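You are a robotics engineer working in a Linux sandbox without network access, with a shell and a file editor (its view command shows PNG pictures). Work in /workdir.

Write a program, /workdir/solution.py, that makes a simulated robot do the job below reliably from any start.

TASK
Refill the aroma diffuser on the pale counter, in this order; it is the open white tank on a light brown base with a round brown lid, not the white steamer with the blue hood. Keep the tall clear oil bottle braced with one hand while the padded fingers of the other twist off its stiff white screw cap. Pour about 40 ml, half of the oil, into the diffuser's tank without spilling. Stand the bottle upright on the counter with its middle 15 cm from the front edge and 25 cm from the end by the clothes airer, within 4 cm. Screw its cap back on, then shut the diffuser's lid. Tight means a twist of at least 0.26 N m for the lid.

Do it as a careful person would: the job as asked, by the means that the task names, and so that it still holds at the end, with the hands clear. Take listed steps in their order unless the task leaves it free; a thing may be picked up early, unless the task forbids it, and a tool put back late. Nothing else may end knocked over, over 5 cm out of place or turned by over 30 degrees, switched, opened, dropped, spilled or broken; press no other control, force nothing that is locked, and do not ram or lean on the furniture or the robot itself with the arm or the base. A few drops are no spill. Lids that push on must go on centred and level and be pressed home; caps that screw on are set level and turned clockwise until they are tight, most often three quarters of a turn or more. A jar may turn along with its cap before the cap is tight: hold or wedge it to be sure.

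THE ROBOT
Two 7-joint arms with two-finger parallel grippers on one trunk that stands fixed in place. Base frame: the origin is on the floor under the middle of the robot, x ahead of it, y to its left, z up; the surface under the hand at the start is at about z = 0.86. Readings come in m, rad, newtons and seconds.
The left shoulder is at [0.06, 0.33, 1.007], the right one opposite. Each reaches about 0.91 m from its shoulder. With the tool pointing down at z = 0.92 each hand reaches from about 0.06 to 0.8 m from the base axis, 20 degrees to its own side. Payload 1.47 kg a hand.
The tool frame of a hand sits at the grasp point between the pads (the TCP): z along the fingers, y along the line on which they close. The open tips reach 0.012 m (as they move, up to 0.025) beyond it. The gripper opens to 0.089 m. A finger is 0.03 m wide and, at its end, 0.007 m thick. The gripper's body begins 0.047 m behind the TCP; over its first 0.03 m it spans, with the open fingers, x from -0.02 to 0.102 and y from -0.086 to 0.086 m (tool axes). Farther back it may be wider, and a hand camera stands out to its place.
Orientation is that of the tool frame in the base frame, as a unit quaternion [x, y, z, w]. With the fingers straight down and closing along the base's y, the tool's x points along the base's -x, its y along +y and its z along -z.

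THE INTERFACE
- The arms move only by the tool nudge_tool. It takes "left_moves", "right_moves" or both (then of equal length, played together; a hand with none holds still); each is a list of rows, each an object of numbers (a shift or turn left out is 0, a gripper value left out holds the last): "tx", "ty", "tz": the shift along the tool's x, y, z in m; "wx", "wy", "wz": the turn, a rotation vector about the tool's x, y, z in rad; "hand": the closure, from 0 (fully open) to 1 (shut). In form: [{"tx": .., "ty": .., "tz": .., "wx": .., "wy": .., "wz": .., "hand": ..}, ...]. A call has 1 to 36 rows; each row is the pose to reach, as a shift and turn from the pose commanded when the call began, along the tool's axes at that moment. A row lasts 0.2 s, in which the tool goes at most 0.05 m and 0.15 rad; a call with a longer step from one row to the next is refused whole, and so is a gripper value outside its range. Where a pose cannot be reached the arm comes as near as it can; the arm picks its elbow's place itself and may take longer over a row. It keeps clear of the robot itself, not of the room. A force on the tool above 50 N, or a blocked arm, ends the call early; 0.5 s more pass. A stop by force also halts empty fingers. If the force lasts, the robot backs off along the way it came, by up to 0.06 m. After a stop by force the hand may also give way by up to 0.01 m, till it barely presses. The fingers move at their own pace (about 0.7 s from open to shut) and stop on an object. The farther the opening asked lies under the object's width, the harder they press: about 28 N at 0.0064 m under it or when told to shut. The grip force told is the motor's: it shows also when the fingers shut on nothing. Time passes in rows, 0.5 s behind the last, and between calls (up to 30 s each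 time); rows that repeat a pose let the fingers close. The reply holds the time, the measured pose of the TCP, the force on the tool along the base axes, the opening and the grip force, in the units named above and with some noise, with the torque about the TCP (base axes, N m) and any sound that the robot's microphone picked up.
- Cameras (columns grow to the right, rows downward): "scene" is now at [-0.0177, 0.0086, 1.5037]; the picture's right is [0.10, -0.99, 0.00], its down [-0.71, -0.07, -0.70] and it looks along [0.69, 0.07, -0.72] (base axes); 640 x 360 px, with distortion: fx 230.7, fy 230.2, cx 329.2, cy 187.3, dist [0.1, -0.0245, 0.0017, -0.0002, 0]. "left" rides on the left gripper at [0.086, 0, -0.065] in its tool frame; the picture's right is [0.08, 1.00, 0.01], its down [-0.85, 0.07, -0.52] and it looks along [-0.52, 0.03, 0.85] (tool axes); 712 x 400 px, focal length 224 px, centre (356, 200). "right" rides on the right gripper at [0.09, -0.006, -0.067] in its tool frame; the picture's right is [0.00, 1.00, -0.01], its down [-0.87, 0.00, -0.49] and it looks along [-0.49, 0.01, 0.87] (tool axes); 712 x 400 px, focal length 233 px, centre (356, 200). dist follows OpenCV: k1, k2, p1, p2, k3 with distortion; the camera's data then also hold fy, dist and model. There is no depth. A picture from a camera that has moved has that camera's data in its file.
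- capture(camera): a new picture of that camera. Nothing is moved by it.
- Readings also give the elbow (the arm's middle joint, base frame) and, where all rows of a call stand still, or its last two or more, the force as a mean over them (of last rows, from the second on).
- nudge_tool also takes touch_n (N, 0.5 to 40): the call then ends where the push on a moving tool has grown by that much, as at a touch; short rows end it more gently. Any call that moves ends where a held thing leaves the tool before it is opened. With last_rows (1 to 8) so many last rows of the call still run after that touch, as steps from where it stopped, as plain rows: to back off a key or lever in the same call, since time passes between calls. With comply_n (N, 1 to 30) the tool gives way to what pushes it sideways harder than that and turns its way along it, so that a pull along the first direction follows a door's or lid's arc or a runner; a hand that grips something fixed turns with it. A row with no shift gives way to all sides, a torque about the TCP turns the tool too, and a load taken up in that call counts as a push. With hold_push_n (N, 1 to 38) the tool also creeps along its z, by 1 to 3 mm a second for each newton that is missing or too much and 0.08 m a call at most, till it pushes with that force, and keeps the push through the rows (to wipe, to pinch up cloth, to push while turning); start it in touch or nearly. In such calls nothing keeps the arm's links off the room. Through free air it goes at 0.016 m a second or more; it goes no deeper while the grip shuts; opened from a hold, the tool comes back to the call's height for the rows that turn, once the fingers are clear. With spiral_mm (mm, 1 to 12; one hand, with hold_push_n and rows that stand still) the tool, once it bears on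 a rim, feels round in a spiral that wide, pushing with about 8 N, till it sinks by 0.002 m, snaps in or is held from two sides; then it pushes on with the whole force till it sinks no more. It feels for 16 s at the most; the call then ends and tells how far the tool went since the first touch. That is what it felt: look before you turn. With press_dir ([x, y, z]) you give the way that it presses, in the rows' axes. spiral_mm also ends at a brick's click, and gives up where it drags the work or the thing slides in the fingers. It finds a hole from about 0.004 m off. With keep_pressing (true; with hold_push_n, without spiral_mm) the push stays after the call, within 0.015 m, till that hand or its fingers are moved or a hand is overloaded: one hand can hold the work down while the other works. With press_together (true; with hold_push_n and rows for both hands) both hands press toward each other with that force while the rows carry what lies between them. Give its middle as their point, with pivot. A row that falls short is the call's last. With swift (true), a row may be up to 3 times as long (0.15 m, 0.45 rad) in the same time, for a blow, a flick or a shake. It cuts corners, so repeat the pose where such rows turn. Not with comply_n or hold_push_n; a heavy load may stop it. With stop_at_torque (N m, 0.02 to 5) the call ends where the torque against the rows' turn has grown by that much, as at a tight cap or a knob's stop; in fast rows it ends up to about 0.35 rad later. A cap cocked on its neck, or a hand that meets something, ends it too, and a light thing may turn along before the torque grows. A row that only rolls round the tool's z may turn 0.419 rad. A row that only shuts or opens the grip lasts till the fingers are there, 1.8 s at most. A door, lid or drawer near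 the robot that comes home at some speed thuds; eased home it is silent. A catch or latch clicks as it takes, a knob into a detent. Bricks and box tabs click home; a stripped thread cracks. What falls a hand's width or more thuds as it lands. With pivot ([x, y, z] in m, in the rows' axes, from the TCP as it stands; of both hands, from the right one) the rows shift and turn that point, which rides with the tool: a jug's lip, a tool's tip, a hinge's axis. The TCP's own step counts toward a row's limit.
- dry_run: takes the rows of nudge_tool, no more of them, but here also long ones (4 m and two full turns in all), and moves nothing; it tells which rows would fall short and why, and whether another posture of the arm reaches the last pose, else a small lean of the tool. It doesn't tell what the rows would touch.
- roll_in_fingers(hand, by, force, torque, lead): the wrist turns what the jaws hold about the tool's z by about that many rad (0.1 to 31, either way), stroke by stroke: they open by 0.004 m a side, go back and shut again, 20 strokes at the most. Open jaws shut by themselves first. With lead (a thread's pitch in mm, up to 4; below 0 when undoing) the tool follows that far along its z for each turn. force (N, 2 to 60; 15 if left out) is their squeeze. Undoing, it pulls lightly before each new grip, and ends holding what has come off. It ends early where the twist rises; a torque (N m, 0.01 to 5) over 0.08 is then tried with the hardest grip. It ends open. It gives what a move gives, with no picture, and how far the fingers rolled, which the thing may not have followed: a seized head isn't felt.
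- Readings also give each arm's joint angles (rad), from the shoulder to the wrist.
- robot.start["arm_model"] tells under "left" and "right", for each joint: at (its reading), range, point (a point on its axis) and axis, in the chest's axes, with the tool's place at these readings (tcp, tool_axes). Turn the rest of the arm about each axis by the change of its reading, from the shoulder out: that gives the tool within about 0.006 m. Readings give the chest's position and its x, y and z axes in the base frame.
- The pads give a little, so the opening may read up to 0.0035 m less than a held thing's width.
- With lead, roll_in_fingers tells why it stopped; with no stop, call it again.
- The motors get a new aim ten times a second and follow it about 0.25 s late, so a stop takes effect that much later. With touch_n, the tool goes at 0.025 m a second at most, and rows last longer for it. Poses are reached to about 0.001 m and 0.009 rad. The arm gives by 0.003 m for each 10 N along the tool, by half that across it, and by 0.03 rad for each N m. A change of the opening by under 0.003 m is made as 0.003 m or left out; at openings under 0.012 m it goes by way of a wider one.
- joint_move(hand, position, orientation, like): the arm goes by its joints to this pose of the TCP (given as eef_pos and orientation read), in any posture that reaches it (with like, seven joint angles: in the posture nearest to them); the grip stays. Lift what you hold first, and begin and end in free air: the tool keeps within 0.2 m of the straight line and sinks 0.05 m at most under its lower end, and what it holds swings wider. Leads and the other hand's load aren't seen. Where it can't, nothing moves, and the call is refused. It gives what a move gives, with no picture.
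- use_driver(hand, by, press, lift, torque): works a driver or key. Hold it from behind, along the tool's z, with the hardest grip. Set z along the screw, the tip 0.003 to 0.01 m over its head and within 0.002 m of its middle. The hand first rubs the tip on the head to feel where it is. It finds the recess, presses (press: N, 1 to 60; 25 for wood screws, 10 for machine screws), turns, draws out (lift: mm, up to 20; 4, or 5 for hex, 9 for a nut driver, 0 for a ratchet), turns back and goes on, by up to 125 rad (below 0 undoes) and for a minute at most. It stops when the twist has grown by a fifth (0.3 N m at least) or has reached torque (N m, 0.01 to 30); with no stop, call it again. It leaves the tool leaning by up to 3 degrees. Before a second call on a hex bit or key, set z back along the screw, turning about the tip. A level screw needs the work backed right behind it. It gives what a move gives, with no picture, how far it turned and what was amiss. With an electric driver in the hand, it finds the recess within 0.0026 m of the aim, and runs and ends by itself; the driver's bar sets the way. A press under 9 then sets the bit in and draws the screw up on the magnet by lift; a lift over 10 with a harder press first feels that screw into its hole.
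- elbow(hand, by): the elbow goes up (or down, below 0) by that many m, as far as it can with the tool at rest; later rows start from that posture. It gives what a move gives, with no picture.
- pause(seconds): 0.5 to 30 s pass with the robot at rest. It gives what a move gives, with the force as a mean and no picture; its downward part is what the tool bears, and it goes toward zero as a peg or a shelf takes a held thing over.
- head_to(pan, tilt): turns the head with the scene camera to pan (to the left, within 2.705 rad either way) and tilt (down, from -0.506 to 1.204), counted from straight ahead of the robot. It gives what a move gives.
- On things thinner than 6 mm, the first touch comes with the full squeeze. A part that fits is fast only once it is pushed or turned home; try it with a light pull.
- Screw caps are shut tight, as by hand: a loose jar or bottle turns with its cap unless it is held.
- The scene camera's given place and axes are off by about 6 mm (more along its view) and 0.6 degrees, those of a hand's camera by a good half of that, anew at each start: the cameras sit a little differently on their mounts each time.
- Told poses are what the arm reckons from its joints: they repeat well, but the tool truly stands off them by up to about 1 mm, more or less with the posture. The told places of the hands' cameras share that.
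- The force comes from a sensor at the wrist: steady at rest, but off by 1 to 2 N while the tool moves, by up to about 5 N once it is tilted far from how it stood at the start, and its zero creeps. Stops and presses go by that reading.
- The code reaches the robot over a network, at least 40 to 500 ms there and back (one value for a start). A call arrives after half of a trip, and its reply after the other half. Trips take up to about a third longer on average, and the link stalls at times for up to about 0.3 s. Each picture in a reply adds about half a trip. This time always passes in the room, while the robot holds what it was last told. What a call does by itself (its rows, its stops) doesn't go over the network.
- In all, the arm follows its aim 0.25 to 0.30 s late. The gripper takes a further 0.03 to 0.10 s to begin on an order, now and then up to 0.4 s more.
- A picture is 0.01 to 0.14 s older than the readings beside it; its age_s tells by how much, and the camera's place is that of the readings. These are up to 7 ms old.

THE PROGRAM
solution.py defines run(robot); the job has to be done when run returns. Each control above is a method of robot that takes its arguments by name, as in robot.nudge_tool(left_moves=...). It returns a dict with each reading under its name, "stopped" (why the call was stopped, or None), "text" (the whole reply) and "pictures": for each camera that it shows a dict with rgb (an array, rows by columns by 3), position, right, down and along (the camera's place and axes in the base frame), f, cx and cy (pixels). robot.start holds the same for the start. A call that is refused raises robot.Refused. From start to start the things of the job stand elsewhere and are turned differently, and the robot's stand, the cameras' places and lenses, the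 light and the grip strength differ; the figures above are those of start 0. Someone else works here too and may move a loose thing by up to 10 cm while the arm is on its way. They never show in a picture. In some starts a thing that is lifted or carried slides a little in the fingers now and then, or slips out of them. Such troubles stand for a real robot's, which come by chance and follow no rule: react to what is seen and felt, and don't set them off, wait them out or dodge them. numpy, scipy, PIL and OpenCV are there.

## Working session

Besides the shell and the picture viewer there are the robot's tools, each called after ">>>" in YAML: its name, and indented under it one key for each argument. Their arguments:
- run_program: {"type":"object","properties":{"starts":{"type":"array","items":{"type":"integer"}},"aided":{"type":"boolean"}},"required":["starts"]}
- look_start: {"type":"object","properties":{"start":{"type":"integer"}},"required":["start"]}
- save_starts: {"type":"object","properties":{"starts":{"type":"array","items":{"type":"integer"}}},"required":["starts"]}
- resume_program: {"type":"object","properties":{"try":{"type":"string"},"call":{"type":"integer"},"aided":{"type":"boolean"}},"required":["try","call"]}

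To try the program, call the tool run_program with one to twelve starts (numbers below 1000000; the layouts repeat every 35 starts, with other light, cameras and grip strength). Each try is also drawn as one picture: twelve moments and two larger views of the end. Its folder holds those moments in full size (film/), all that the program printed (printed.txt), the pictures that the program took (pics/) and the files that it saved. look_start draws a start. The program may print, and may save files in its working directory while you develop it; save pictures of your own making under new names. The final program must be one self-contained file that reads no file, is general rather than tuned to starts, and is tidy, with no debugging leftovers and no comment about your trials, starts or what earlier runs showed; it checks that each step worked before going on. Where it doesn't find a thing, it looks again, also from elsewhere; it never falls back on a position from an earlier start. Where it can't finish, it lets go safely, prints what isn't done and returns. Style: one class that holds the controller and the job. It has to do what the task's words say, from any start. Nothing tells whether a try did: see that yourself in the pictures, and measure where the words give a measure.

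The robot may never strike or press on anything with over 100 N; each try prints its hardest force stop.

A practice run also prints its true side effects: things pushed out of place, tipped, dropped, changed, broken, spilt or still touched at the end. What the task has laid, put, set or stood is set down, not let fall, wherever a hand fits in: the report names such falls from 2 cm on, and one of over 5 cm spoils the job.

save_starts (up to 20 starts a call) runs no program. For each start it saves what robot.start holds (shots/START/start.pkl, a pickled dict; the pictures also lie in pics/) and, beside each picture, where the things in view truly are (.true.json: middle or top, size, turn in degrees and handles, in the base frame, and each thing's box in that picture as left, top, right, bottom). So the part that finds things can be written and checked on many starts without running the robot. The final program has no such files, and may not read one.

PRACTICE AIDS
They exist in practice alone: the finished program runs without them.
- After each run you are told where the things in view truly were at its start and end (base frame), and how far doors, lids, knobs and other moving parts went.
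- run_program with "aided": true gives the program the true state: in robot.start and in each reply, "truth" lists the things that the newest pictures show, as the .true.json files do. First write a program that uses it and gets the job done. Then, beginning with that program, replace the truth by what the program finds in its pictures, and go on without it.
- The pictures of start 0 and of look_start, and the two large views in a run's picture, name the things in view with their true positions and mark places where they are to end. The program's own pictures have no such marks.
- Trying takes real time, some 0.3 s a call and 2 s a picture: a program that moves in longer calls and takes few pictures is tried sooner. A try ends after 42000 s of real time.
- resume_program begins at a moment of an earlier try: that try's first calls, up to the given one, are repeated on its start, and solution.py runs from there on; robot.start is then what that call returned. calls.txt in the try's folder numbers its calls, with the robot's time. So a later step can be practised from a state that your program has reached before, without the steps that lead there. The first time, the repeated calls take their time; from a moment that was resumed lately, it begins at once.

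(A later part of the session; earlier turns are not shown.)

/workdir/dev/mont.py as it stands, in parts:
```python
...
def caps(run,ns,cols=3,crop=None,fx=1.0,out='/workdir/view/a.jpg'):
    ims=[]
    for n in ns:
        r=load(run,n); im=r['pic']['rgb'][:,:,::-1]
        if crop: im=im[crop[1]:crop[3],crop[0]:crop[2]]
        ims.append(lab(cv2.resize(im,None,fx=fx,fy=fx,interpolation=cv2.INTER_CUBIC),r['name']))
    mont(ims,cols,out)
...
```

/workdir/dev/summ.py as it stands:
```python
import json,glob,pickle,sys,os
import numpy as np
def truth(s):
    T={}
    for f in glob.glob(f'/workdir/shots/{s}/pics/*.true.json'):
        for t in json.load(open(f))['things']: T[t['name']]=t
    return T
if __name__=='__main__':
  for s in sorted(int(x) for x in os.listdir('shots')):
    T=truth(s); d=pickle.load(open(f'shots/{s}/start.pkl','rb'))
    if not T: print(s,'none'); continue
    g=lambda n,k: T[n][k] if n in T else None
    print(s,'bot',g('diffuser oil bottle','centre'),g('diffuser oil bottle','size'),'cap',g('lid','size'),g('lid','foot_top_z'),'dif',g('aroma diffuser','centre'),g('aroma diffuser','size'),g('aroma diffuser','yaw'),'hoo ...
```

```bash
cd /workdir && cat src/60_pour.py src/70_lid.py src/80_job.py; cat dev/harness.py dev/mk.sh dev/rj.py dev/ed.py
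```

```text
    # ------------------------------------------------------------------ pouring

    def pour_poses(self, plans, tilts):
        """Bottle poses (plan, step) with the mouth over the tank.

        A plan is (azimuth of the pour, the bottle's yaw from that, the mouth's height over the rim,
        its shifts away from the lid and short of the middle, and the bow of the way there in x, y, z).
        """
        toward, tilts = self.heading(plans[:, :1]), np.asarray(tilts, float)[None]
        axes = self.turn(np.cross(UP, toward), tilts) @ self.turn(UP, plans[:, :1] + plans[:, 1:2])
        rim = self.place(self.diffuser_poses(self.diffuser)[0], [-1, 0, 0] * plans[:, None, 3:4] + RIM_HEIGHT * UP)
        away = np.maximum(POUR_START - tilts, 0)[..., None] * 0.002
        mouth = rim + (plans[:, None, 2:3] + away) * UP - (plans[:, None, 4:5] + away) * toward
        return mouth - MOUTH_HEIGHT * axes[..., 2], axes

    def carry_poses(self, plans, bottle, steps=9):
        """Bottle poses (plan, step) from a pose that is tilted straight ahead to the tank, at that same tilt."""
        share = np.arange(1, steps + 1) / steps
        first = self.azimuth(bottle[1][:, 2])
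        pour = first + (plans[:, :1] - first) * share
        axes = (self.turn(np.cross(UP, self.heading(pour)), CARRY_TILT) @ self.turn(UP, pour + plans[:, 1:2] * share))
        grasp = GRASP_HEIGHT * UP, np.eye(3)
        start, end = self.chain(bottle, grasp)[0], self.chain(self.pour_poses(plans, [CARRY_TILT]), grasp)[0]
        way = start + (end - start) * share[:, None] + plans[:, None, 5:] * np.sin(np.pi * share)[:, None]
        return way - GRASP_HEIGHT * axes[..., 2], axes

    def plan_pour(self):
        """The plan that leaves room for hand and bottle and keeps the mouth low over the tank's middle."""
        def room(plans, first=0):
            poses = zip(self.carry_poses(plans, self.bottle_pose()), self.pour_poses(plans, [POUR_START, 107]))
            paths = self.chain([np.concatenate(parts, 1) for parts in poses], self.inverse(self.held))
            return self.rate_paths("left", paths, self.loaded_balls(), self.neighbours, first=first)

        def score(plans, first=0):
            plans[:, 2:5] = np.clip(plans[:, 2:5], [0.042, 0, 0.008], [0.1, 0.014, 0.022])
            return (np.minimum(room(plans, first), 0.02) - plans[:, 2:5] @ [0.15, 0.4, 0] - 0.4 * np.abs(plans[:, 4] - 0.012)
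                    - 0.01 * np.linalg.norm(plans[:, 5:], axis=1) - 5e-5 * np.abs(self.wrap(plans[:, 1], 90)))

        plans = self.grid(np.arange(-170, 130, 10), np.arange(-105, 106, 15), [0.045, 0.09], [0.008], [0.014], [0], [0], [0])
        plans[:, 0] -= plans[:, 1]
        bows = self.grid([0], [0], [0], [0], [0], [0, -0.07, -0.14], [0, -0.08, 0.08, 0.16], [0.01, 0.06, 0.11])
        values, found = score(plans, -3), []
        for _ in range(4):
            plan = plans[values.argmax()]
            values[np.abs(plans[:, :2] - plan[:2]).max(1) < 30] = -np.inf
            plan, _ = self.search(lambda rows: score(rows, -3), plan, [8, 10, 0.015, 0.005, 0.004, 0, 0, 0], 8, 64)
            plan = plan + bows[score(plan + bows).argmax()]
            found.append(self.search(score, plan, [2, 2, 0.004, 0.001, 0.001, 0.03, 0.03, 0.02], 6, 64))
            if found[-1][1] > 0.01:
                break
        self.found = found
        plan = max(found, key=lambda pair: pair[1])[0][None]
        return plan, room(plan)[0]

    def loaded_balls(self):
        return np.vstack([OPEN_HAND_BALLS, np.c_[self.place(self.held, BOTTLE_BALLS[:, :3]), BOTTLE_BALLS[:, 3]]])

    def carry(self, poses, speed=0.12, spin=30.0, rest=1):
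        """Move the held bottle through poses (step)."""
        self.follow("left", list(zip(*self.chain(poses, self.inverse(self.held)))), speed, spin, rest=rest)

    def ready_poses(self, *tilts):
        """Bottle poses (step) in the free air over the front of the counter, tilted straight ahead."""
        axes = self.turn(UP, -85) @ self.turn([0, 1, 0], np.array(tilts, float))
        return self.on_counter(0.14, 0.26, 0.2) - GRASP_HEIGHT * axes[..., 2], axes

    def check_hold(self):
        """See how the bottle sits in the fingers now; gives the view."""
        view = self.look("left")
        held, match = self.fit_held(view)
        if match > 0.12:
            self.held = held
        return view

    def pour_oil(self):
        self.shift("left", 0.03 * UP, speed=0.04)
        self.check_hold()
        self.carry(self.ready_poses(30, CARRY_TILT))
        self.check_hold()
        for _ in range(3):
            self.raise_elbow("left")
            self.find_diffuser([self.look(camera) for camera in ("scene", "right")])
            plan, room = self.plan_pour()
            if room < 0.003:
                raise RuntimeError("there is no room to pour")
            way = [part[0] for part in self.carry_poses(plan, self.bottle_pose())]
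            self.carry(way)
            self.check_hold()
            if self.find_diffuser([self.look("right")]) < 0.015:
                self.tip(plan, 103.0)
                done = True
            else:
                done = False
            self.carry([np.concatenate([part[::-1], end]) for part, end in zip(way, self.ready_poses(CARRY_TILT))])
            self.check_hold()
            if done:
                break
        self.carry(self.ready_poses(0))
        self.raise_elbow("left")

    def tip(self, plan, tilt):
        def through(tilts, spin):
            self.carry([part[0] for part in self.pour_poses(plan, tilts)], spin=spin)

        through([82, POUR_START], 20)
        through([tilt], 8)
        self.reading = self.robot.pause(seconds=1.5)
        through([POUR_START], 25)
        through([82, CARRY_TILT], 25)

    def stand_bottle(self):
        self.check_hold()
        goal = self.on_counter(*GOAL)
        self.carry((goal[None] + 0.012 * UP, self.turn(UP, np.array([-88.0]))))
        self.check_hold()
        self.carry((goal[None] + 0.007 * UP, self.turn(UP, np.array([-88.0]))))
        if not self.shift("left", -0.025 * UP, speed=0.008, touch=4):
            raise RuntimeError("the bottle did not meet the counter")
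        self.check_hold()
        self.neighbours.append((goal, 0.045, CAP_TOP))

    # ------------------------------------------------------------------ the diffuser's lid

    def lid_poses(self, axes, angles):
        """Tool poses that put the lowest edge of the shut fingertips behind the lid's tab at these angles."""
        edge = axes @ [-0.014 * np.clip(5 * axes[2, 0], -1, 1), 0, SHUT_TIP]
        poses = []
        for angle in angles:
            lid = self.diffuser_poses(np.r_[self.diffuser[:4], angle, self.diffuser[5:]])[1]
            cos, sin, _ = 0.007 * self.heading(angle)
            poses.append((self.place(lid, [-TAB_PUSH - cos, 0, TAB_BACK + sin]) - edge, axes))
        return poses

    def lid_stations(self, hand, axes):
        """The hand's way to the open lid's tab, by a place from which its camera sees the diffuser."""
        behind = self.lid_poses(axes, [self.diffuser[4] + 12])[0][0]
        return [(behind + 0.07 * UP - 0.06 * axes[:, 2] * [1, 1, 0], axes), (behind + 0.035 * UP, axes), (behind, axes)]

    def plan_lid(self):
        """The hand and its axes for pushing the tab: it has room, and it points nearly along the hinge."""
        sides, skews, dips = self.grid([-90, 90], np.arange(-42, 43, 7), np.arange(10, 91, 10)).T
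        options = self.pointing(self.diffuser[3] + sides + skews, dips)
        askew = np.abs(options[:, :, 2] @ self.heading(self.diffuser[3])) + np.abs(skews) / 200
        found = []
        for hand in HANDS:
            paths = self.routes(hand, [self.lid_stations(hand, axes) + self.lid_poses(axes, [50, 0]) for axes in options])
            room = self.rate_paths(hand, paths, HAND_BALLS, self.neighbours, lid=False)
            values = np.minimum(room, 0.025) - 0.03 * askew + 2e-5 * dips
            found.append((values.max(), room[values.argmax()], hand, options[values.argmax()]))
            self.found = getattr(self, "found2", []) + [(*found[-1][:3], np.c_[sides, skews, dips][values.argmax()])]
            self.found2 = self.found
        return max(found, key=lambda entry: entry[0])[1:]

    def shut_lid(self):
        self.find_diffuser([self.look(camera) for camera in CAMERAS])
        room, hand, axes = self.plan_lid()
        if room < 0:
            raise RuntimeError("the lid is out of reach")
        lookout = self.lid_stations(hand, axes)[0]
        self.follow(hand, [lookout])
        self.find_diffuser([self.look(camera) for camera in HANDS])
        self.grip(hand, 1.0)
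        self.follow(hand, self.lid_stations(hand, axes)[1:2])
        if not self.follow(hand, self.lid_poses(axes, np.linspace(self.diffuser[4] + 12, 8, 14)), 0.04, touch=6):
            self.follow(hand, self.lid_poses(axes, [0, -6]), 0.008, touch=5)
        self.follow(hand, [(self.pose(hand)[0] + rise * UP - 0.01 * self.heading(self.diffuser[3]), axes)
                           for rise in (0.02, 0.12)] + [lookout], 0.1)
        self.grip(hand, 0.0)
        self.go_to_post(hand)
        self.diffuser[4] = 0
        self.find_diffuser([self.look(camera) for camera in CAMERAS])

    # ------------------------------------------------------------------ the job

    def run(self):
        self.survey()
        self.take_bottle()
        self.unscrew_cap()
        self.pour_oil()
        self.stand_bottle()
        self.screw_cap_on()
        self.shut_lid()


def run(robot):
    DiffuserRefill(robot).run()


# ======================= dev harness
import pickle, traceback, time, os
np.set_printoptions(precision=3, suppress=True, linewidth=220)
LOG = open("log.txt", "w")
def log(*a): print(*a, file=LOG, flush=True)
def mm(v): return (np.asarray(v) * 1e3).round(1).tolist()

class Proxy:
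    def __init__(s, robot, start):
        s._r, s.start, s.Refused, s.n, s.t, s.truth = robot, start, robot.Refused, 0, 0.0, {}
        s.note(robot.start)
    def note(s, r):
        s.t = r.get("time_s", s.t)
        for t in r.get("truth") or []: s.truth[t["name"]] = dict(t, call=s.n)
    def __getattr__(s, name):
        def call(**k):
            r = getattr(s._r, name)(**k); s.n += 1; s.note(r)
            who = [f.name for f in traceback.extract_stack() if f.name not in ("call", "wrapped", "run", "<module>", "<listcomp>", "follow", "look") and f.filename == call.__code__.co_filename]
            short = {a: (len(v) if a.endswith("moves") else v) for a, v in k.items()}
            extra = [l for l in r.get("text", "").split("\n") if any(w in l for w in ("heard", "leant", "short", "left the", "rolled", "slid"))]
            hand = k.get("hand") or ("left" if "left_moves" in k else "right" if "right_moves" in k else None)
            st = ""
            if hand: st = "p%s w%.1f F%s" % (np.array(r[hand + "_eef_pos"]), r[hand + "_grip_width"] * 1e3, np.round(r[hand + "_wrist_force"], 1))
            log("#%d t%.1f %s %s %s %s %s %s" % (s.n, s.t, "/".join(dict.fromkeys(who)), name, list(short.values()), st, r.get("stopped") or "", extra or ""))
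            return r
        return call

class Dev(DiffuserRefill):
    shots = 0
    def state(s): return {k: v for k, v in s.__dict__.items() if k not in ("robot", "dbg", "hollow", "ring", "label_lines", "diffuser_shape")}
    def look(s, camera):
        r = s.robot.capture(camera=camera); Dev.shots += 1
        who = [f.name for f in traceback.extract_stack() if f.name not in ("look", "<listcomp>")][-1]
        rd = {k: v for k, v in s.reading.items() if k not in ("pictures", "arm_model")}
        pickle.dump(dict(pictures={camera: r["pictures"][camera]}, truth=dict(s.robot.truth), call=s.robot.n, state=dict(s.state(), reading=rd)), open("c%02d_%s_%s.pkl" % (Dev.shots, camera, who), "wb"))
        log("   shot", Dev.shots)
        return s.make_view(camera, r["pictures"][camera])
    def follow(s, hand, poses, *a, **k):
        s.trace_arm(hand, s.routes(hand, [poses], 6)); q = s.dbg[-1][0]
        try: return super().follow(hand, poses, *a, **k)
        finally:
            real = np.array(s.reading[hand + "_joint angles"])
            if np.abs(real - q).max() > 0.06: log("   joints", real.round(2), "predicted", q.round(2))
    def fit_bottle(s, views, places):
        r = super().fit_bottle(views, places); t = s.robot.truth.get("diffuser oil bottle")
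        log("   bottle", r[0], "yaw %.1f match %.2f" % r[1:], *(("err", mm(r[0] + [0, 0, .1065] - t["centre"]), round(s.wrap(r[1] - t["yaw"], 90), 1), "age", s.robot.n - t["call"]) if t else ()))
        if CFG.get("TRUE") and t and t["call"] > s.robot.n - 3 and (np.linalg.norm(r[0] + [0, 0, .1065] - t["centre"]) > .02 or r[2] <= .1):
            log("   OVERRIDE"); return np.array(t["centre"]) - [0, 0, .1065], t["yaw"], 1.0
        return r
    def fit_held(s, view):
        r = super().fit_held(view); t = s.robot.truth.get("diffuser oil bottle"); b = s.chain(view["tool"], r[0])
        log("   held", mm(s.place(r[0], GRASP_HEIGHT * UP)), r[0][1][:, 2], "match %.2f" % r[1], *(("err(tool)", mm((s.place(b, .1065 * UP) - t["centre"]) @ view["tool"][1]), "age", s.robot.n - t["call"]) if t else ()))
        return r
    def find_diffuser(s, *a, **k):
        r = super().find_diffuser(*a, **k); t = s.robot.truth.get("aroma diffuser"); h = s.robot.truth.get("aroma diffuser hood"); d = s.diffuser
        log("   diffuser", d, *(("err", mm(d[:3] + [0, 0, .0575] - t["centre"]), round(s.wrap(d[3] - 90 - t["yaw"]), 1), "lid", h and h["now"], "age", s.robot.n - t["call"]) if t else ()))
        return r
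    def plan_pour(s):
        r = super().plan_pour(); log("   pour plan", r); return r
    def plan_lid(s):
        r = super().plan_lid(); log("   lid plan", r[:2], r[2][:, 2]); return r
    def tip(s, plan, tilt, *a, **k):
        if CFG.get("DRY"): return log("   (dry) tip", tilt)
        return super().tip(plan, tilt, *a, **k)

def phase(name):
    def wrapped(s, *a, **k):
        if CFG.get("FROM") and not getattr(Dev, "live", False):
            if name != CFG["FROM"]: return
            Dev.live = True
        if name == CFG.get("STOP"): raise SystemError("stop")
        pickle.dump((s.state(), s.robot.n), open("state_%s.pkl" % name, "wb")); log("==", name, "after call", s.robot.n, "cpu %.0f" % time.process_time())
        return getattr(DiffuserRefill, name)(s, *a, **k)
    setattr(Dev, name, wrapped)
for _n in ("survey", "take_bottle", "unscrew_cap", "pour_oil", "stand_bottle", "screw_cap_on", "shut_lid"): phase(_n)

def run(robot):
    old = "/workdir/runs/%s/" % CFG.get("TRY")
    start = pickle.load(open(old + "start.pkl", "rb")) if CFG.get("FROM") else robot.start
    pickle.dump(start, open("start.pkl", "wb"))
    J = Dev(Proxy(robot, start))
    if CFG.get("FROM"):
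        state, J.robot.n = pickle.load(open(old + "state_%s.pkl" % CFG["FROM"], "rb")); J.__dict__.update(state)
    try: exec(open("/workdir/dev/" + CFG["EXP"]).read(), dict(globals(), J=J)) if CFG.get("EXP") else J.run()
    except Exception as e:
        log(traceback.format_exc()); print("FAILED", repr(e)[:200])
    print("calls", J.robot.n, "t", J.robot.t)
#!/bin/bash
# dev build: mk.sh "DRY=1, FROM='x', TRY='007_start0'"
cd /workdir; cat src/*.py > dev/sol.py; (cat dev/sol.py; echo; echo "CFG = dict($1)"; cat dev/harness.py) > solution.py; python -m py_compile solution.py
from mont import *; import sol,types,pickle,glob,os
np.set_printoptions(precision=3,suppress=True,linewidth=200); UP=np.array([0,0,1.])
def rj(run,n):
    """job state, view and truth at shot n of a run"""
    d=sorted(glob.glob(f'/workdir/runs/{run}'))[0]; r=load(run,n)
    J=sol.DiffuserRefill(types.SimpleNamespace(start=pickle.load(open(d+'/start.pkl','rb')))); J.__dict__.update({k:x for k,x in r['state'].items() if k not in('label_lines','diffuser_shape')})
    (c,p),=r['pictures'].items(); return J,J.make_view(c,p),r['truth']
def shots(run,pat=''):
    d=sorted(glob.glob(f'/workdir/runs/{run}'))[0]
    return sorted(int(os.path.basename(f).split('_')[0][1:]) for f in glob.glob(d+'/c[0-9]*%s*.pkl'%pat))
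def gray(m,lo,hi): return cv2.cvtColor(np.clip((m-lo)/(hi-lo)*255,0,255).astype(np.uint8),cv2.COLOR_GRAY2BGR)
def dots(im,u,c=(0,0,255),fx=1,o=(0,0),r=1):
    for p in (u.reshape(-1,2)-o+.5)*fx-.5:
        if np.all(np.abs(p)<5000): cv2.circle(im,tuple(int(round(x)) for x in p),r,c,-1)
    return im
import glob
def sub(old,new,count=1):
    hits=[f for f in sorted(glob.glob('/workdir/src/*.py')) if old in open(f).read()]
    n=sum(open(f).read().count(old) for f in hits)
    assert n==count or (count==0 and n),(n,old[:70])
    for f in hits: s=open(f).read(); open(f,'w').write(s.replace(old,new))
def method(name,new):
    import re
    for f in sorted(glob.glob('/workdir/src/*.py')):
        s=open(f).read(); m=re.search(r'^(    @\w+\n)?    def %s\(.*?(?=^    (@|def |# ---)|^\ndef |\Z)'%name,s,re.S|re.M)
        if m: open(f,'w').write(s[:m.start()]+(new.strip('\n')+'\n\n' if new else '')+s[m.end():]); return
    assert 0,name
```

```bash
cd /workdir && cat dev/x2.py; cat dev/mont.py; for s in 41 45 54 55 61 63; do echo == $s; grep -h "CAP" runs/010_start$s/log.txt | cut -c1-220; tail -2 runs/010_start$s/log.txt | cut -c1-200; done; ls runs/010_start41
```

```text
rng=np.random.default_rng(int(os.getcwd().split('start')[-1]) if 'start' in os.getcwd() else 0)
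J.survey(); J.take_bottle(); J.unscrew_cap()
J.shift("left",.03*UP,speed=.04); J.follow("left",[(J.on_counter(.15,.1,.2),J.pointing(-85))])
def pics():
    J.follow("right",[(J.on_counter(.17,.55,.28),J.pointing(70,35))])
    for c in ("scene","right"): J.look(c)
    t=J.robot.truth["lid"]; c=np.array(t["centre"]); log("CAP",t,J.robot.n)
    if c[2]<.8 or t["call"]<J.robot.n-2: return
    for az,dip,h in ((70,60,.13),(10,80,.09),(70,90,.07)):
        J.follow("right",[(c+h*UP,J.pointing(az,dip))]); J.look("right")
    return c
spot=J.on_counter(.15,.4,.024)
J.follow("right",[(spot+.1*UP,J.pointing(70,90)),(spot+.012*UP,J.pointing(70,90))]); J.look("right"); J.shift("right",-.025*UP,speed=.01,touch=3); J.grip("right",0); J.shift("right",.06*UP)
c=pics()
J.follow("right",[(c+.04*UP,J.pointing(70,110)),(c+.015*UP,J.pointing(70,110))],.06); J.grip("right",1); J.shift("right",.04*UP); J.look("right")
J.follow("right",[(spot+.04*UP,J.pointing(60,30))]); J.look("right"); J.shift("right",-.05*UP,speed=.02,touch=3); J.grip("right",0); J.shift("right",.06*UP)
c=pics()
J.follow("right",[(c+.05*UP,J.pointing(60,90)),(c+.008*UP,J.pointing(60,90))],.06); J.grip("right",1); J.shift("right",.04*UP); J.look("right")
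J.follow("right",[(J.on_counter(rng.uniform(.15,.22),rng.uniform(.35,.55),.27),J.pointing(70,rng.uniform(10,60)))]); J.grip("right",0); J.reading=J.robot.pause(seconds=2)
pics()
import cv2,numpy as np,sys
def mont(ims,cols,out):
    h=max(i.shape[0] for i in ims); w=max(i.shape[1] for i in ims)
    rows=(len(ims)+cols-1)//cols
    M=np.zeros((rows*h,cols*w,3),np.uint8)
    for k,i in enumerate(ims):
        M[k//cols*h:k//cols*h+i.shape[0],k%cols*w:k%cols*w+i.shape[1]]=i
    cv2.imwrite(out,M)
def lab(im,t):
    im=im.copy(); cv2.putText(im,str(t),(4,18),0,0.6,(0,0,0),3); cv2.putText(im,str(t),(4,18),0,0.6,(0,255,255),1); return im
def pics(run,names,cols=3,crop=None,fx=1.0,out='/workdir/view/a.jpg'):
    import glob
    d=glob.glob(f'/workdir/runs/{run}*')[0]+'/pics/'; ims=[]
    for n in names:
        f=glob.glob(d+(('%03d'%n) if isinstance(n,int) else n)+'*.png')[0]; im=cv2.imread(f)
        if crop: im=im[crop[1]:crop[3],crop[0]:crop[2]]
        ims.append(lab(cv2.resize(im,None,fx=fx,fy=fx,interpolation=cv2.INTER_CUBIC),f.split('/')[-1][:-4]))
    mont(ims,cols,out)
def load(run,n):
    import glob,pickle
    d=sorted(glob.glob(f'/workdir/runs/{run}'))[0]; f=glob.glob(d+'/c%02d_*.pkl'%n)[0]
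    r=pickle.load(open(f,'rb')); r['pic']=list(r['pictures'].values())[0]; r['name']=f.split('/')[-1][:-4]; return r
def caps(run,ns,cols=3,crop=None,fx=1.0,out='/workdir/view/a.jpg'):
    ims=[]
    for n in ns:
        r=load(run,n); im=r['pic']['rgb'][:,:,::-1]
        if crop: im=im[crop[1]:crop[3],crop[0]:crop[2]]
        ims.append(lab(cv2.resize(im,None,fx=fx,fy=fx,interpolation=cv2.INTER_CUBIC),r['name']))
    mont(ims,cols,out)
def proj(p,X):
    X=np.asarray(X,float)-p['position']; z=X@p['along']; x=X@p['right']/z; y=X@p['down']/z
    if 'dist' in p:
        k1,k2,p1,p2,k3=p['dist']; r=x*x+y*y; g=1+k1*r+k2*r*r+k3*r**3
        x,y=x*g+2*p1*x*y+p2*(r+2*x*x),y*g+p1*(r+2*y*y)+2*p2*x*y
    return np.stack([p['cx']+p['f']*x,p['cy']+p.get('fy',p['f'])*y],-1)
def ortho(p,o,ex,ey,xr,yr,s=4000,grid=0.01):
    xs=np.arange(xr[0],xr[1],1/s); ys=np.arange(yr[1],yr[0],-1/s)
    X=np.array(o)+xs[None,:,None]*np.array(ex)+ys[:,None,None]*np.array(ey); u=(proj(p,X)-0.5).astype(np.float32)
    im=cv2.remap(p['rgb'][:,:,::-1],u[...,0],u[...,1],cv2.INTER_CUBIC)
    for gx in np.arange(np.ceil(xr[0]/grid),xr[1]/grid):
        for gy in np.arange(np.ceil(yr[0]/grid),yr[1]/grid):
            c=(int(round((gx*grid-xr[0])*s)),int(round((yr[1]-gy*grid)*s))); cv2.circle(im,c,1,(0,0,255) if gx==0 or gy%5==0 else (0,200,0),-1)
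            if gx==np.ceil(xr[0]/grid): cv2.putText(im,str(int(gy)),(c[0]+2,c[1]+4),0,0.35,(255,0,0),1)
    return im
def job(s):
    import sol,types,pickle
    st=pickle.load(open(f'/workdir/shots/{s}/start.pkl','rb')); J=sol.DiffuserRefill(types.SimpleNamespace(start=st))
    for h in sol.HANDS: J.calibrate_camera(J.make_view(h,st['pictures'][h]))
    return J
== 41
CAP {'name': 'lid', 'centre': [0.347, -0.056, 0.877], 'size': [0.038, 0.038, 0.03], 'yaw': -84.0, 'tilt': 0, 'foot_top_z': [0.862, 0.892], 'call': 41} 41
CAP {'name': 'lid', 'centre': [0.358, -0.046, 0.881], 'size': [0.038, 0.038, 0.03], 'yaw': -31.0, 'tilt': 90, 'foot_top_z': [0.856, 0.905], 'call': 59} 59
CAP {'name': 'lid', 'centre': [0.356, -0.297, 0.877], 'size': [0.038, 0.038, 0.03], 'yaw': -106.0, 'tilt': 0, 'foot_top_z': [0.862, 0.892], 'call': 75} 75
#81 t148.6  capture ['right']   
   shot 35
== 45
CAP {'name': 'lid', 'centre': [0.42, -0.031, 0.872], 'size': [0.038, 0.038, 0.03], 'yaw': 6.0, 'tilt': 0, 'foot_top_z': [0.857, 0.887], 'call': 41} 41
CAP {'name': 'lid', 'centre': [0.421, -0.013, 0.876], 'size': [0.038, 0.038, 0.03], 'yaw': -30.0, 'tilt': 90, 'foot_top_z': [0.851, 0.901], 'call': 59} 59
CAP {'name': 'lid', 'centre': [0.478, -0.027, 0.872], 'size': [0.038, 0.038, 0.03], 'yaw': 56.0, 'tilt': 0, 'foot_top_z': [0.857, 0.887], 'call': 75} 75
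#81 t176.4  capture ['right']   
   shot 35
== 54
CAP {'name': 'lid', 'centre': [0.354, -0.074, 0.883], 'size': [0.038, 0.038, 0.03], 'yaw': 99.0, 'tilt': 0, 'foot_top_z': [0.868, 0.898], 'call': 41} 41
CAP {'name': 'lid', 'centre': [0.36, -0.059, 0.887], 'size': [0.038, 0.038, 0.03], 'yaw': 149.0, 'tilt': 90, 'foot_top_z': [0.86, 0.913], 'call': 59} 59
RuntimeError: stopped in row 10 (right hand): the held thing left the tool; the commanded pose is now the measured one

== 55
CAP {'name': 'lid', 'centre': [0.41, -0.121, 0.87], 'size': [0.038, 0.038, 0.03], 'yaw': 6.0, 'tilt': 0, 'foot_top_z': [0.855, 0.885], 'call': 41} 41
CAP {'name': 'lid', 'centre': [0.41, -0.103, 0.874], 'size': [0.038, 0.038, 0.03], 'yaw': -30.0, 'tilt': 90, 'foot_top_z': [0.847, 0.9], 'call': 59} 59
CAP {'name': 'lid', 'centre': [0.459, -0.247, 1.12], 'size': [0.038, 0.038, 0.03], 'yaw': -70.0, 'tilt': 159, 'foot_top_z': [1.096, 1.143], 'call': 70} 75
   shot 32
CAP {'name': 'lid', 'centre': [0.459, -0.247, 1.12], 'size': [0.038, 0.038, 0.03], 'yaw': -70.0, 'tilt': 159, 'foot_top_z': [1.096, 1.143], 'call': 70} 75
== 61
CAP {'name': 'lid', 'centre': [0.367, -0.114, 0.885], 'size': [0.038, 0.038, 0.03], 'yaw': 14.0, 'tilt': 0, 'foot_top_z': [0.87, 0.9], 'call': 41} 41
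CAP {'name': 'lid', 'centre': [0.374, -0.102, 0.889], 'size': [0.038, 0.038, 0.03], 'yaw': -29.0, 'tilt': 90, 'foot_top_z': [0.862, 0.915], 'call': 59} 59
CAP {'name': 'lid', 'centre': [0.477, -0.045, 0.885], 'size': [0.038, 0.038, 0.03], 'yaw': -13.0, 'tilt': 180, 'foot_top_z': [0.87, 0.9], 'call': 75} 75
#81 t156.3  capture ['right']   
   shot 35
== 63
CAP {'name': 'lid', 'centre': [0.378, -0.116, 0.875], 'size': [0.038, 0.038, 0.03], 'yaw': -129.0, 'tilt': 0, 'foot_top_z': [0.86, 0.89], 'call': 41} 41
CAP {'name': 'lid', 'centre': [0.389, -0.096, 0.878], 'size': [0.038, 0.038, 0.03], 'yaw': 149.0, 'tilt': 90, 'foot_top_z': [0.856, 0.901], 'call': 59} 59
CAP {'name': 'lid', 'centre': [0.438, -0.239, 1.123], 'size': [0.038, 0.038, 0.03], 'yaw': 86.0, 'tilt': 160, 'foot_top_z': [1.101, 1.145], 'call': 70} 75
   shot 32
CAP {'name': 'lid', 'centre': [0.438, -0.239, 1.123], 'size': [0.038, 0.038, 0.03], 'yaw': 86.0, 'tilt': 160, 'foot_top_z': [1.101, 1.145], 'call': 70} 75
c01_scene_survey.pkl
c02_left_survey.pkl
c03_right_survey.pkl
c04_scene_find_bottle.pkl
c05_left_find_bottle.pkl
c06_right_find_bottle.pkl
c07_scene_find_bottle.pkl
c08_left_find_bottle.pkl
c09_right_find_bottle.pkl
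c10_scene_find_bottle.pkl
c11_left_find_bottle.pkl
c12_right_find_bottle.pkl
c13_scene_find_bottle.pkl
c14_left_find_bottle.pkl
c15_right_find_bottle.pkl
c16_left_close_on_bottle.pkl
c17_right_<module>.pkl
c18_scene_pics.pkl
c19_right_pics.pkl
c20_right_pics.pkl
c21_right_pics.pkl
c22_right_pics.pkl
c23_right_<module>.pkl
c24_right_<module>.pkl
c25_scene_pics.pkl
c26_right_pics.pkl
c27_right_pics.pkl
c28_right_pics.pkl
c29_right_pics.pkl
c30_right_<module>.pkl
c31_scene_pics.pkl
c32_right_pics.pkl
c33_right_pics.pkl
c34_right_pics.pkl
c35_right_pics.pkl
calls.txt
film
film.png
log.txt
pics
printed.txt
solution.py
start.pkl
state_survey.pkl
state_take_bottle.pkl
state_unscrew_cap.pkl
```

View /workdir/start0/pics/000_scene.png

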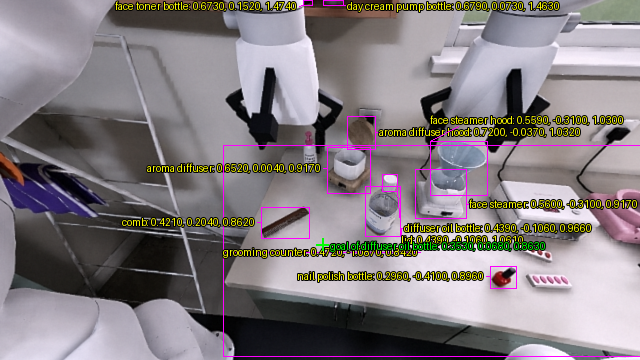

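```bash
cd /workdir/dev && python -c "
from rj import *
caps('010_start41',[17,18,19,20,22,24,25,26,27,29,31,32],cols=3,fx=0.8)
caps('010_start61',[31,32,33,34,35,30],cols=3,fx=0.8,out='/workdir/view/b.jpg')"
```

```text
(no output)
```

View /workdir/view/a.jpg

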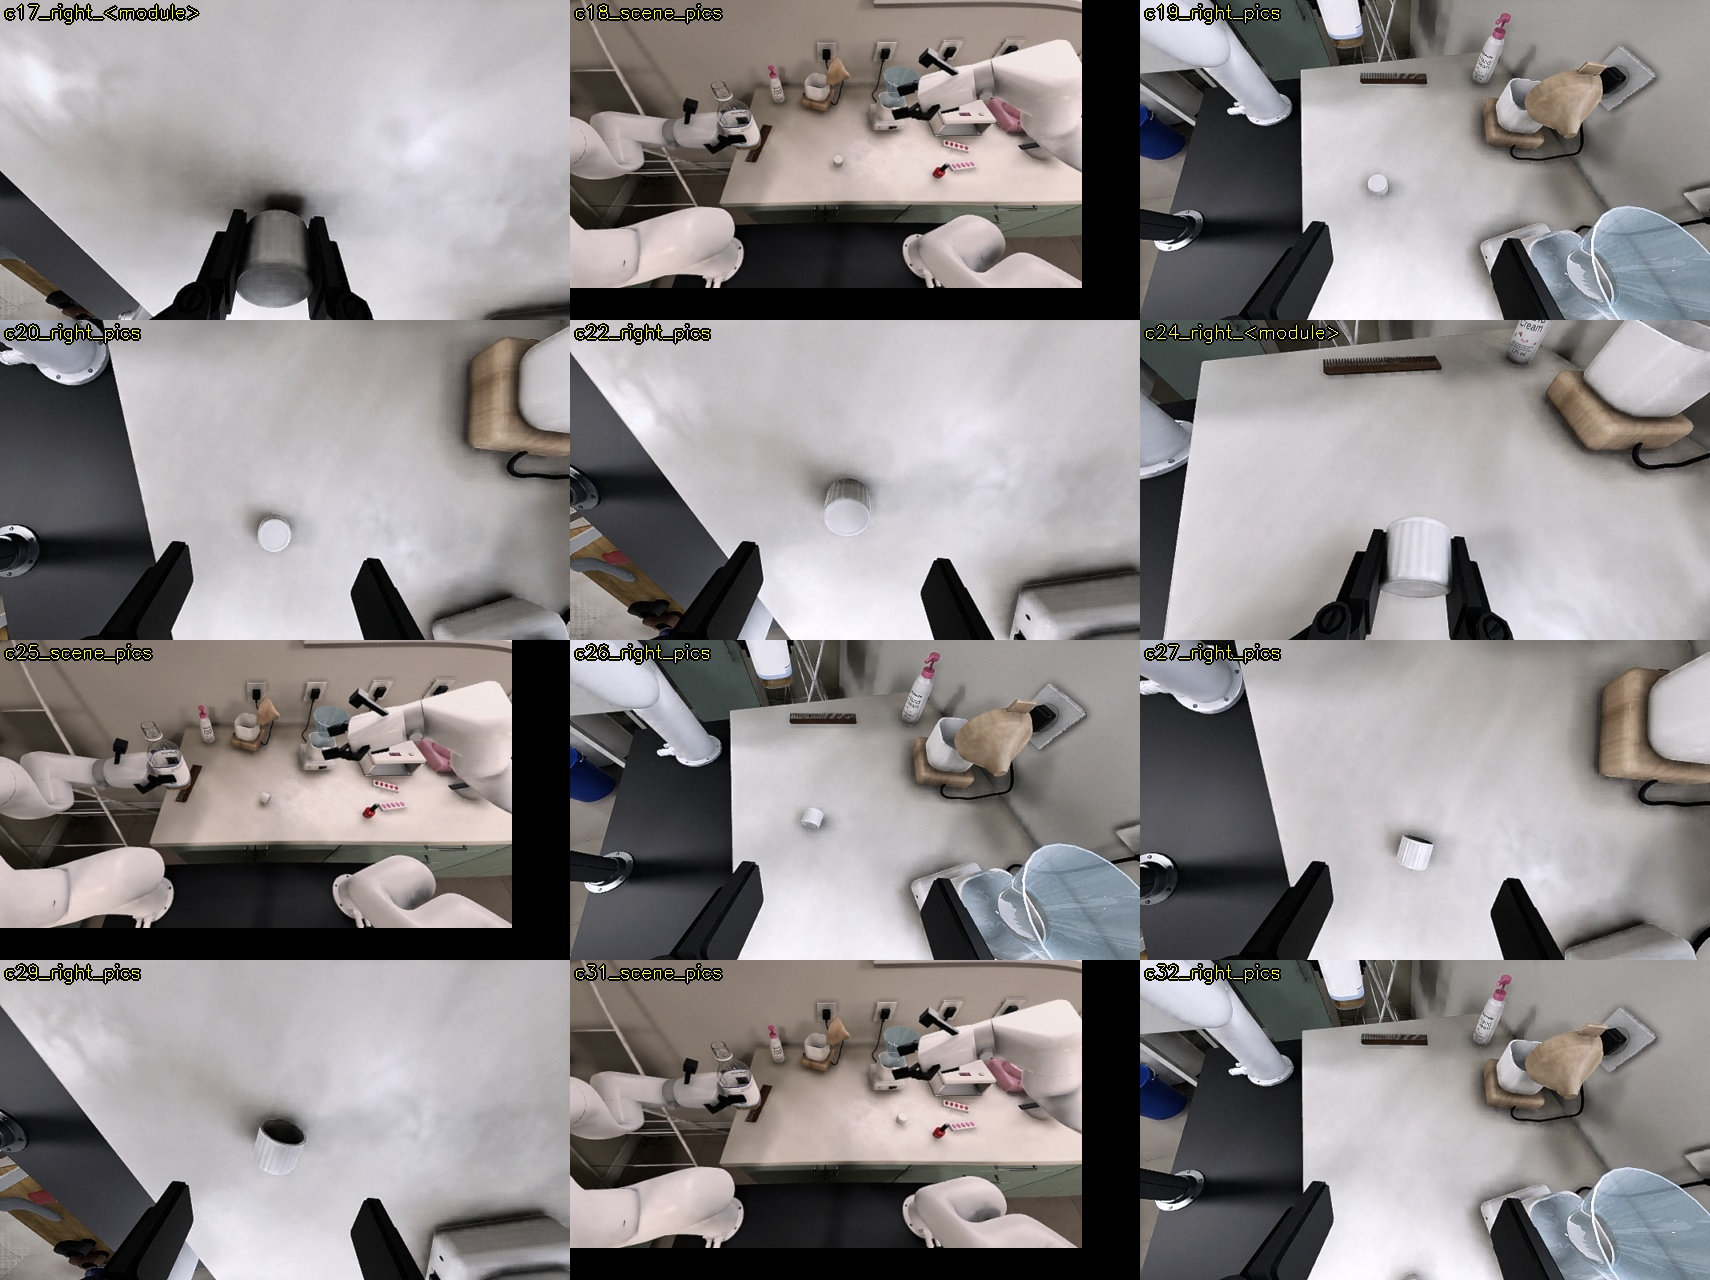

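View /workdir/view/b.jpg

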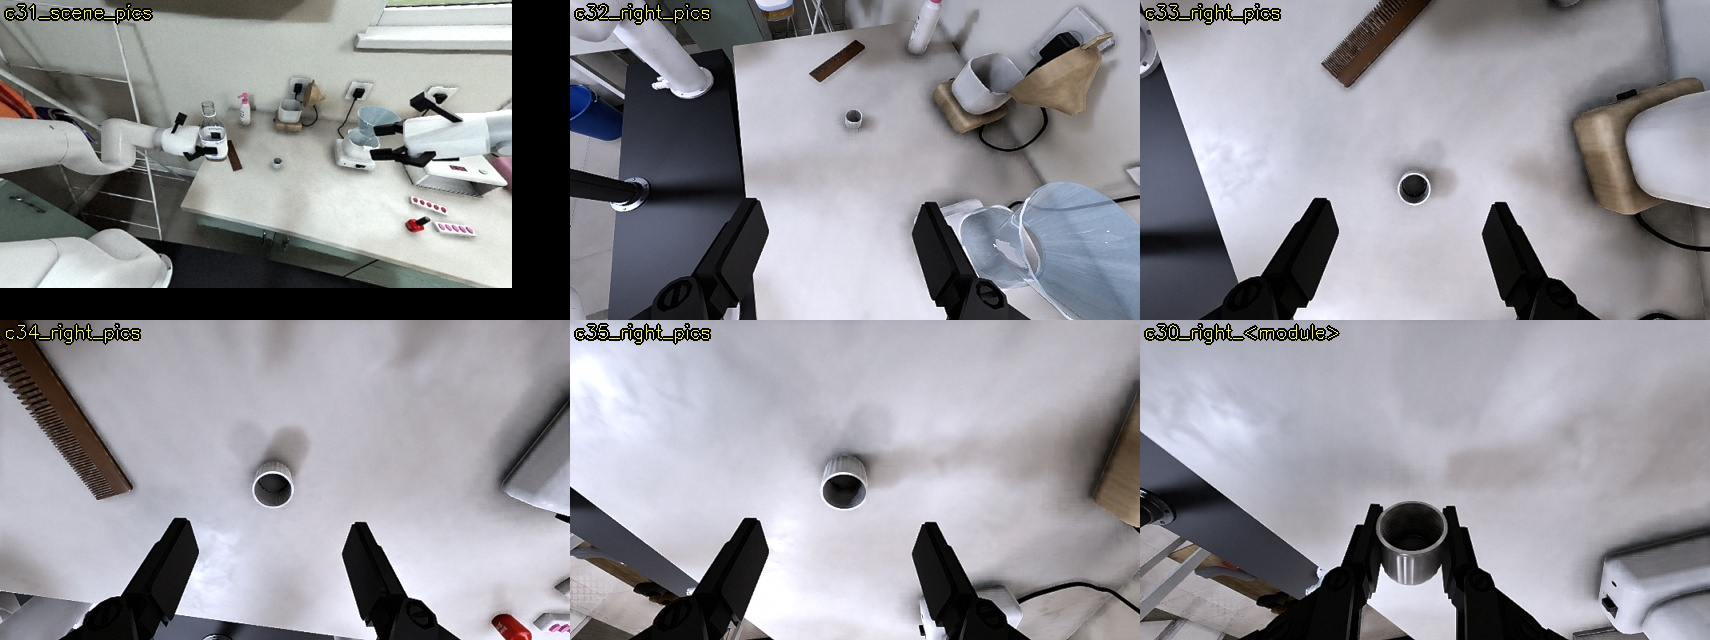

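```bash
cd /workdir/dev && cat lay.py | head -40; cat mock.py; cat build.sh
```

```text
from summ import *
def corner(T):
    c=T['grooming counter']; a=np.radians(c['yaw']); u=np.array([np.cos(a),np.sin(a)]); v=np.array([u[1],-u[0]])
    return np.array(c['centre'][:2])+1.4*u-0.31*v
if __name__=='__main__':
  names={}
  for s in range(35):
    T=truth(s)
    if not T: continue
    D=T['aroma diffuser']; d=np.array(D['centre'][:2]); b=np.array(T['diffuser oil bottle']['centre'][:2])
    print(s,d,'L %.2f R %.2f'%(np.linalg.norm(d-[.06,.33]),np.linalg.norm(d-[.06,-.33])),'H %d'%((D['yaw']+90+180)%360-180),'bot',b,'R %.2f'%np.linalg.norm(b-[.06,-.33]),'%d'%((T['diffuser oil bottle']['yaw']+125)%90-125),'sep %.2f'%np.linalg.norm(b-d))
    a=np.radians(T['grooming counter']['yaw']-90); A=np.array([[np.cos(a),np.sin(a)],[np.sin(a),-np.cos(a)]])
    for n,t in T.items():
        if 'centre' in t and 'size' in t:
            c=A@(np.array(t['centre'][:2])-corner(T))
            if -0.7<c[1]<1.0: names.setdefault(n,[]).append([*c,t['centre'][2]-T['grooming counter']['foot_top_z'][1],*t['size']])
  for n,v in names.items(): v=np.array(v); print(n,len(v),v[:,:3].min(0).round(2),v[:,:3].max(0).round(2),v[0,3:])
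def truejob(s):
    from mont import job
    J=job(s); T=truth(s); z0=T['grooming counter']['foot_top_z'][1]; D=T['aroma diffuser']
    J.corner=np.r_[corner(T),z0]; J.counter_axes=J.turn([0,0,1],T['grooming counter']['yaw']-90)
    J.diffuser=np.array([*D['centre'][:2],z0,D['yaw']+90,T['aroma diffuser hood']['now'],0,0])
    J.neighbours=[(J.on_counter(.37,.62),.085,.24),(J.on_counter(.48,.14),.035,.18)]
    return J,T
# kinematic mock: checks planning/motion logic with true places, no pictures
from mont import *; from lay import *; import time,sol,traceback
from scipy.spatial.transform import Rotation as Rot
np.set_printoptions(precision=2,suppress=True,linewidth=200); UP=np.array([0,0,1.])
class Bot:
    class Refused(Exception): pass
    def __init__(s,st): s.start=st; s.r={k:v for k,v in st.items() if k!='pictures'}; s.t=0; s.worst={}
    def nudge_tool(s,touch_n=None,**kw):
        (k,rows),=kw.items(); h=k.split('_')[0]; J=s.J; assert len(rows)<=36
        A=np.array([[r.get(c,0) for c in('tx','ty','tz','wx','wy','wz')] for r in rows]); R=Rot.from_rotvec(np.vstack([[0,0,0],A[:,3:]]))
        assert np.linalg.norm(np.diff(np.vstack([[0,0,0],A[:,:3]]),axis=0),axis=1).max()<=.05 and (R[:-1].inv()*R[1:]).magnitude().max()<=(.15 if np.abs(A[:,:5]).max()>0 else .419)
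        P=J.chain(J.pose(h),(A[:,:3],R[1:].as_matrix())); fa,sp=J.trace_arm(h,(P[0][None],P[1][None])); q=J.dbg[-1]
        room=J.rate_paths(h,(P[0][None],P[1][None]),J.loaded_balls()[np.r_[:13,14:19]] if h=='left' and J.held is not None else sol.HAND_BALLS,s.nb)[0]
        who=[f.name for f in traceback.extract_stack() if f.filename.endswith('sol.py')][1]
        s.worst[who]=min(s.worst.get(who,99),int(room*1e3))
        if room<-.002 and os.environ.get('V'): print('   ',who,h,int(room*1e3),J.why())
        (p,Rm),_,_=J.arm_frames(h,q); s.r=dict(s.r); s.r.update({h+'_eef_pos':p[0],h+'_orientation':Rot.from_matrix(Rm[0]).as_quat(),h+'_joint angles':q[0],'stopped':None})
        if 'hand' in rows[-1]: s.r[h+'_grip_width']=max(.089*(1-rows[-1]['hand']),.066 if h=='left' else .037)
        if touch_n and touch_n<=5 and who!='shut_lid': s.r['stopped']='the force on the tool changed'
        s.t+=.2*len(rows)+.7; return s.r
    def elbow(s,hand,by):
        J=s.J; lo,hi=np.transpose(s.start['arm_model'][hand]['range']); P=J.pose(hand); P=(P[0][None,None],P[1][None,None])
        for _ in range(40):
            q=np.array(s.r[hand+'_joint angles'])[None]; tool,pt,ln=J.arm_frames(hand,q)
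            n=np.linalg.svd(np.concatenate([np.cross(ln,tool[0][:,None]-pt),ln],2)[0].T)[2][-1]; g=np.cross(ln[0,:3],pt[0,3]-pt[0,:3])[:,2]@n[:3]
            q2=q[0]+n*np.clip(g*10,-.1,.1)
            if np.min([q2-lo,hi-q2])<.05: break
            s.r=J.reading=dict(s.r,**{hand+'_joint angles':q2}); J.trace_arm(hand,P); s.r[hand+'_joint angles']=J.dbg[-1][0]
        s.t+=2; return s.r
    def roll_in_fingers(s,**k): s.t+=30; return dict(s.r,stopped='come off, rose to the torque')
    def pause(s,seconds): s.t+=seconds; return s.r
class M(sol.DiffuserRefill):
    def look(s,c): return None
    def rate_paths(s,*a,**k):
        r=super().rate_paths(*a,**k); s.last=(a,k,r)
        if os.environ.get('V') and len(r)>1 and r.max()<.01 and 'plan_pour' not in [f.name for f in traceback.extract_stack()]: print('  plan',a[0],len(r),int(r.max()*1e3),s.why())
        return r
    def why(s):
        (h,P,balls,things),k,r=s.last; i=r.argmax(); P=(P[0][i:i+1],P[1][i:i+1]); fa,sp=s.trace_arm(h,P); f=k.get('first',0)
        c=np.concatenate([P[0][:,:,None]+balls[:,:3]@P[1].swapaxes(2,3),fa],2)[0,f:]; d=s.room_distance(c,things,k.get('lid',True))-np.r_[balls[:,3],.048,.048,.052,.06,.075,.048,.048]
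        if sp[0,f:].min()<d.min(): j=sp[0,f:].argmin(); return 'spare',int(j),len(c),s.dbg[f:][j][0]
        j,b=np.unravel_index(d.argmin(),d.shape); return 'ball',int(b if b<len(balls) else b-len(balls)+100),int(j),(c[j,b]-s.corner)@s.counter_axes,s.dbg[f:][j][0]
    def survey(s):
        for h in('right','left'): s.go_to_post(h)
    def find_diffuser(s,*a,**k): return 0
    def find_bottle(s,*a,**k): return s.bot
    def fit_held(s,v): return s.held,1
    def plan_pour(s):
        r=super().plan_pour(); s.log.append(('pour',int(r[1]*1e3),(r[0][0]*[1,1,1e3,1e3,1e3,1e2,1e2,1e2]).round().astype(int).tolist())); return r
    def plan_lid(s):
        r=super().plan_lid(); f=max(s.found,key=lambda e:e[0]); s.log.append((f[2],int(f[1]*1e3),f[3].astype(int).tolist())); return r
    def grip(s,h,c):
        if h=='right' and s.held is None and len(s.neighbours)==2:
            if c: s.g=s.pose(h)
            else: p,R=s.pose(h); d=(p-s.g[0])*[1,1,0]; a=s.azimuth(R[:,0])-s.azimuth(s.g[1][:,0]); s.bot=(s.bot[0]+d,s.bot[1]+a); s.log.append(('reset',(d[:2]*100).round().tolist(),int(s.wrap(a))))
        return super().grip(h,c)
if __name__=='__main__':
  for n in [int(a) for a in sys.argv[1:]] or range(35):
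    if not truth(n): continue
    K,T=truejob(n); b=Bot(K.robot.start); J=b.J=M(b); J.log=[]; b.nb=list(K.neighbours)
    for k in('corner','counter_axes','diffuser','neighbours'): setattr(J,k,getattr(K,k))
    J.bot=np.array(T['diffuser oil bottle']['centre'])-[0,0,.1065],T['diffuser oil bottle']['yaw']
    try: J.run()
    except RuntimeError as e: J.log.append(str(e))
    print(n,int(b.t),list(b.worst.values()),str(J.log).replace(' ',''))
#!/bin/bash
cd /workdir; cat src/*.py > dev/sol.py
```

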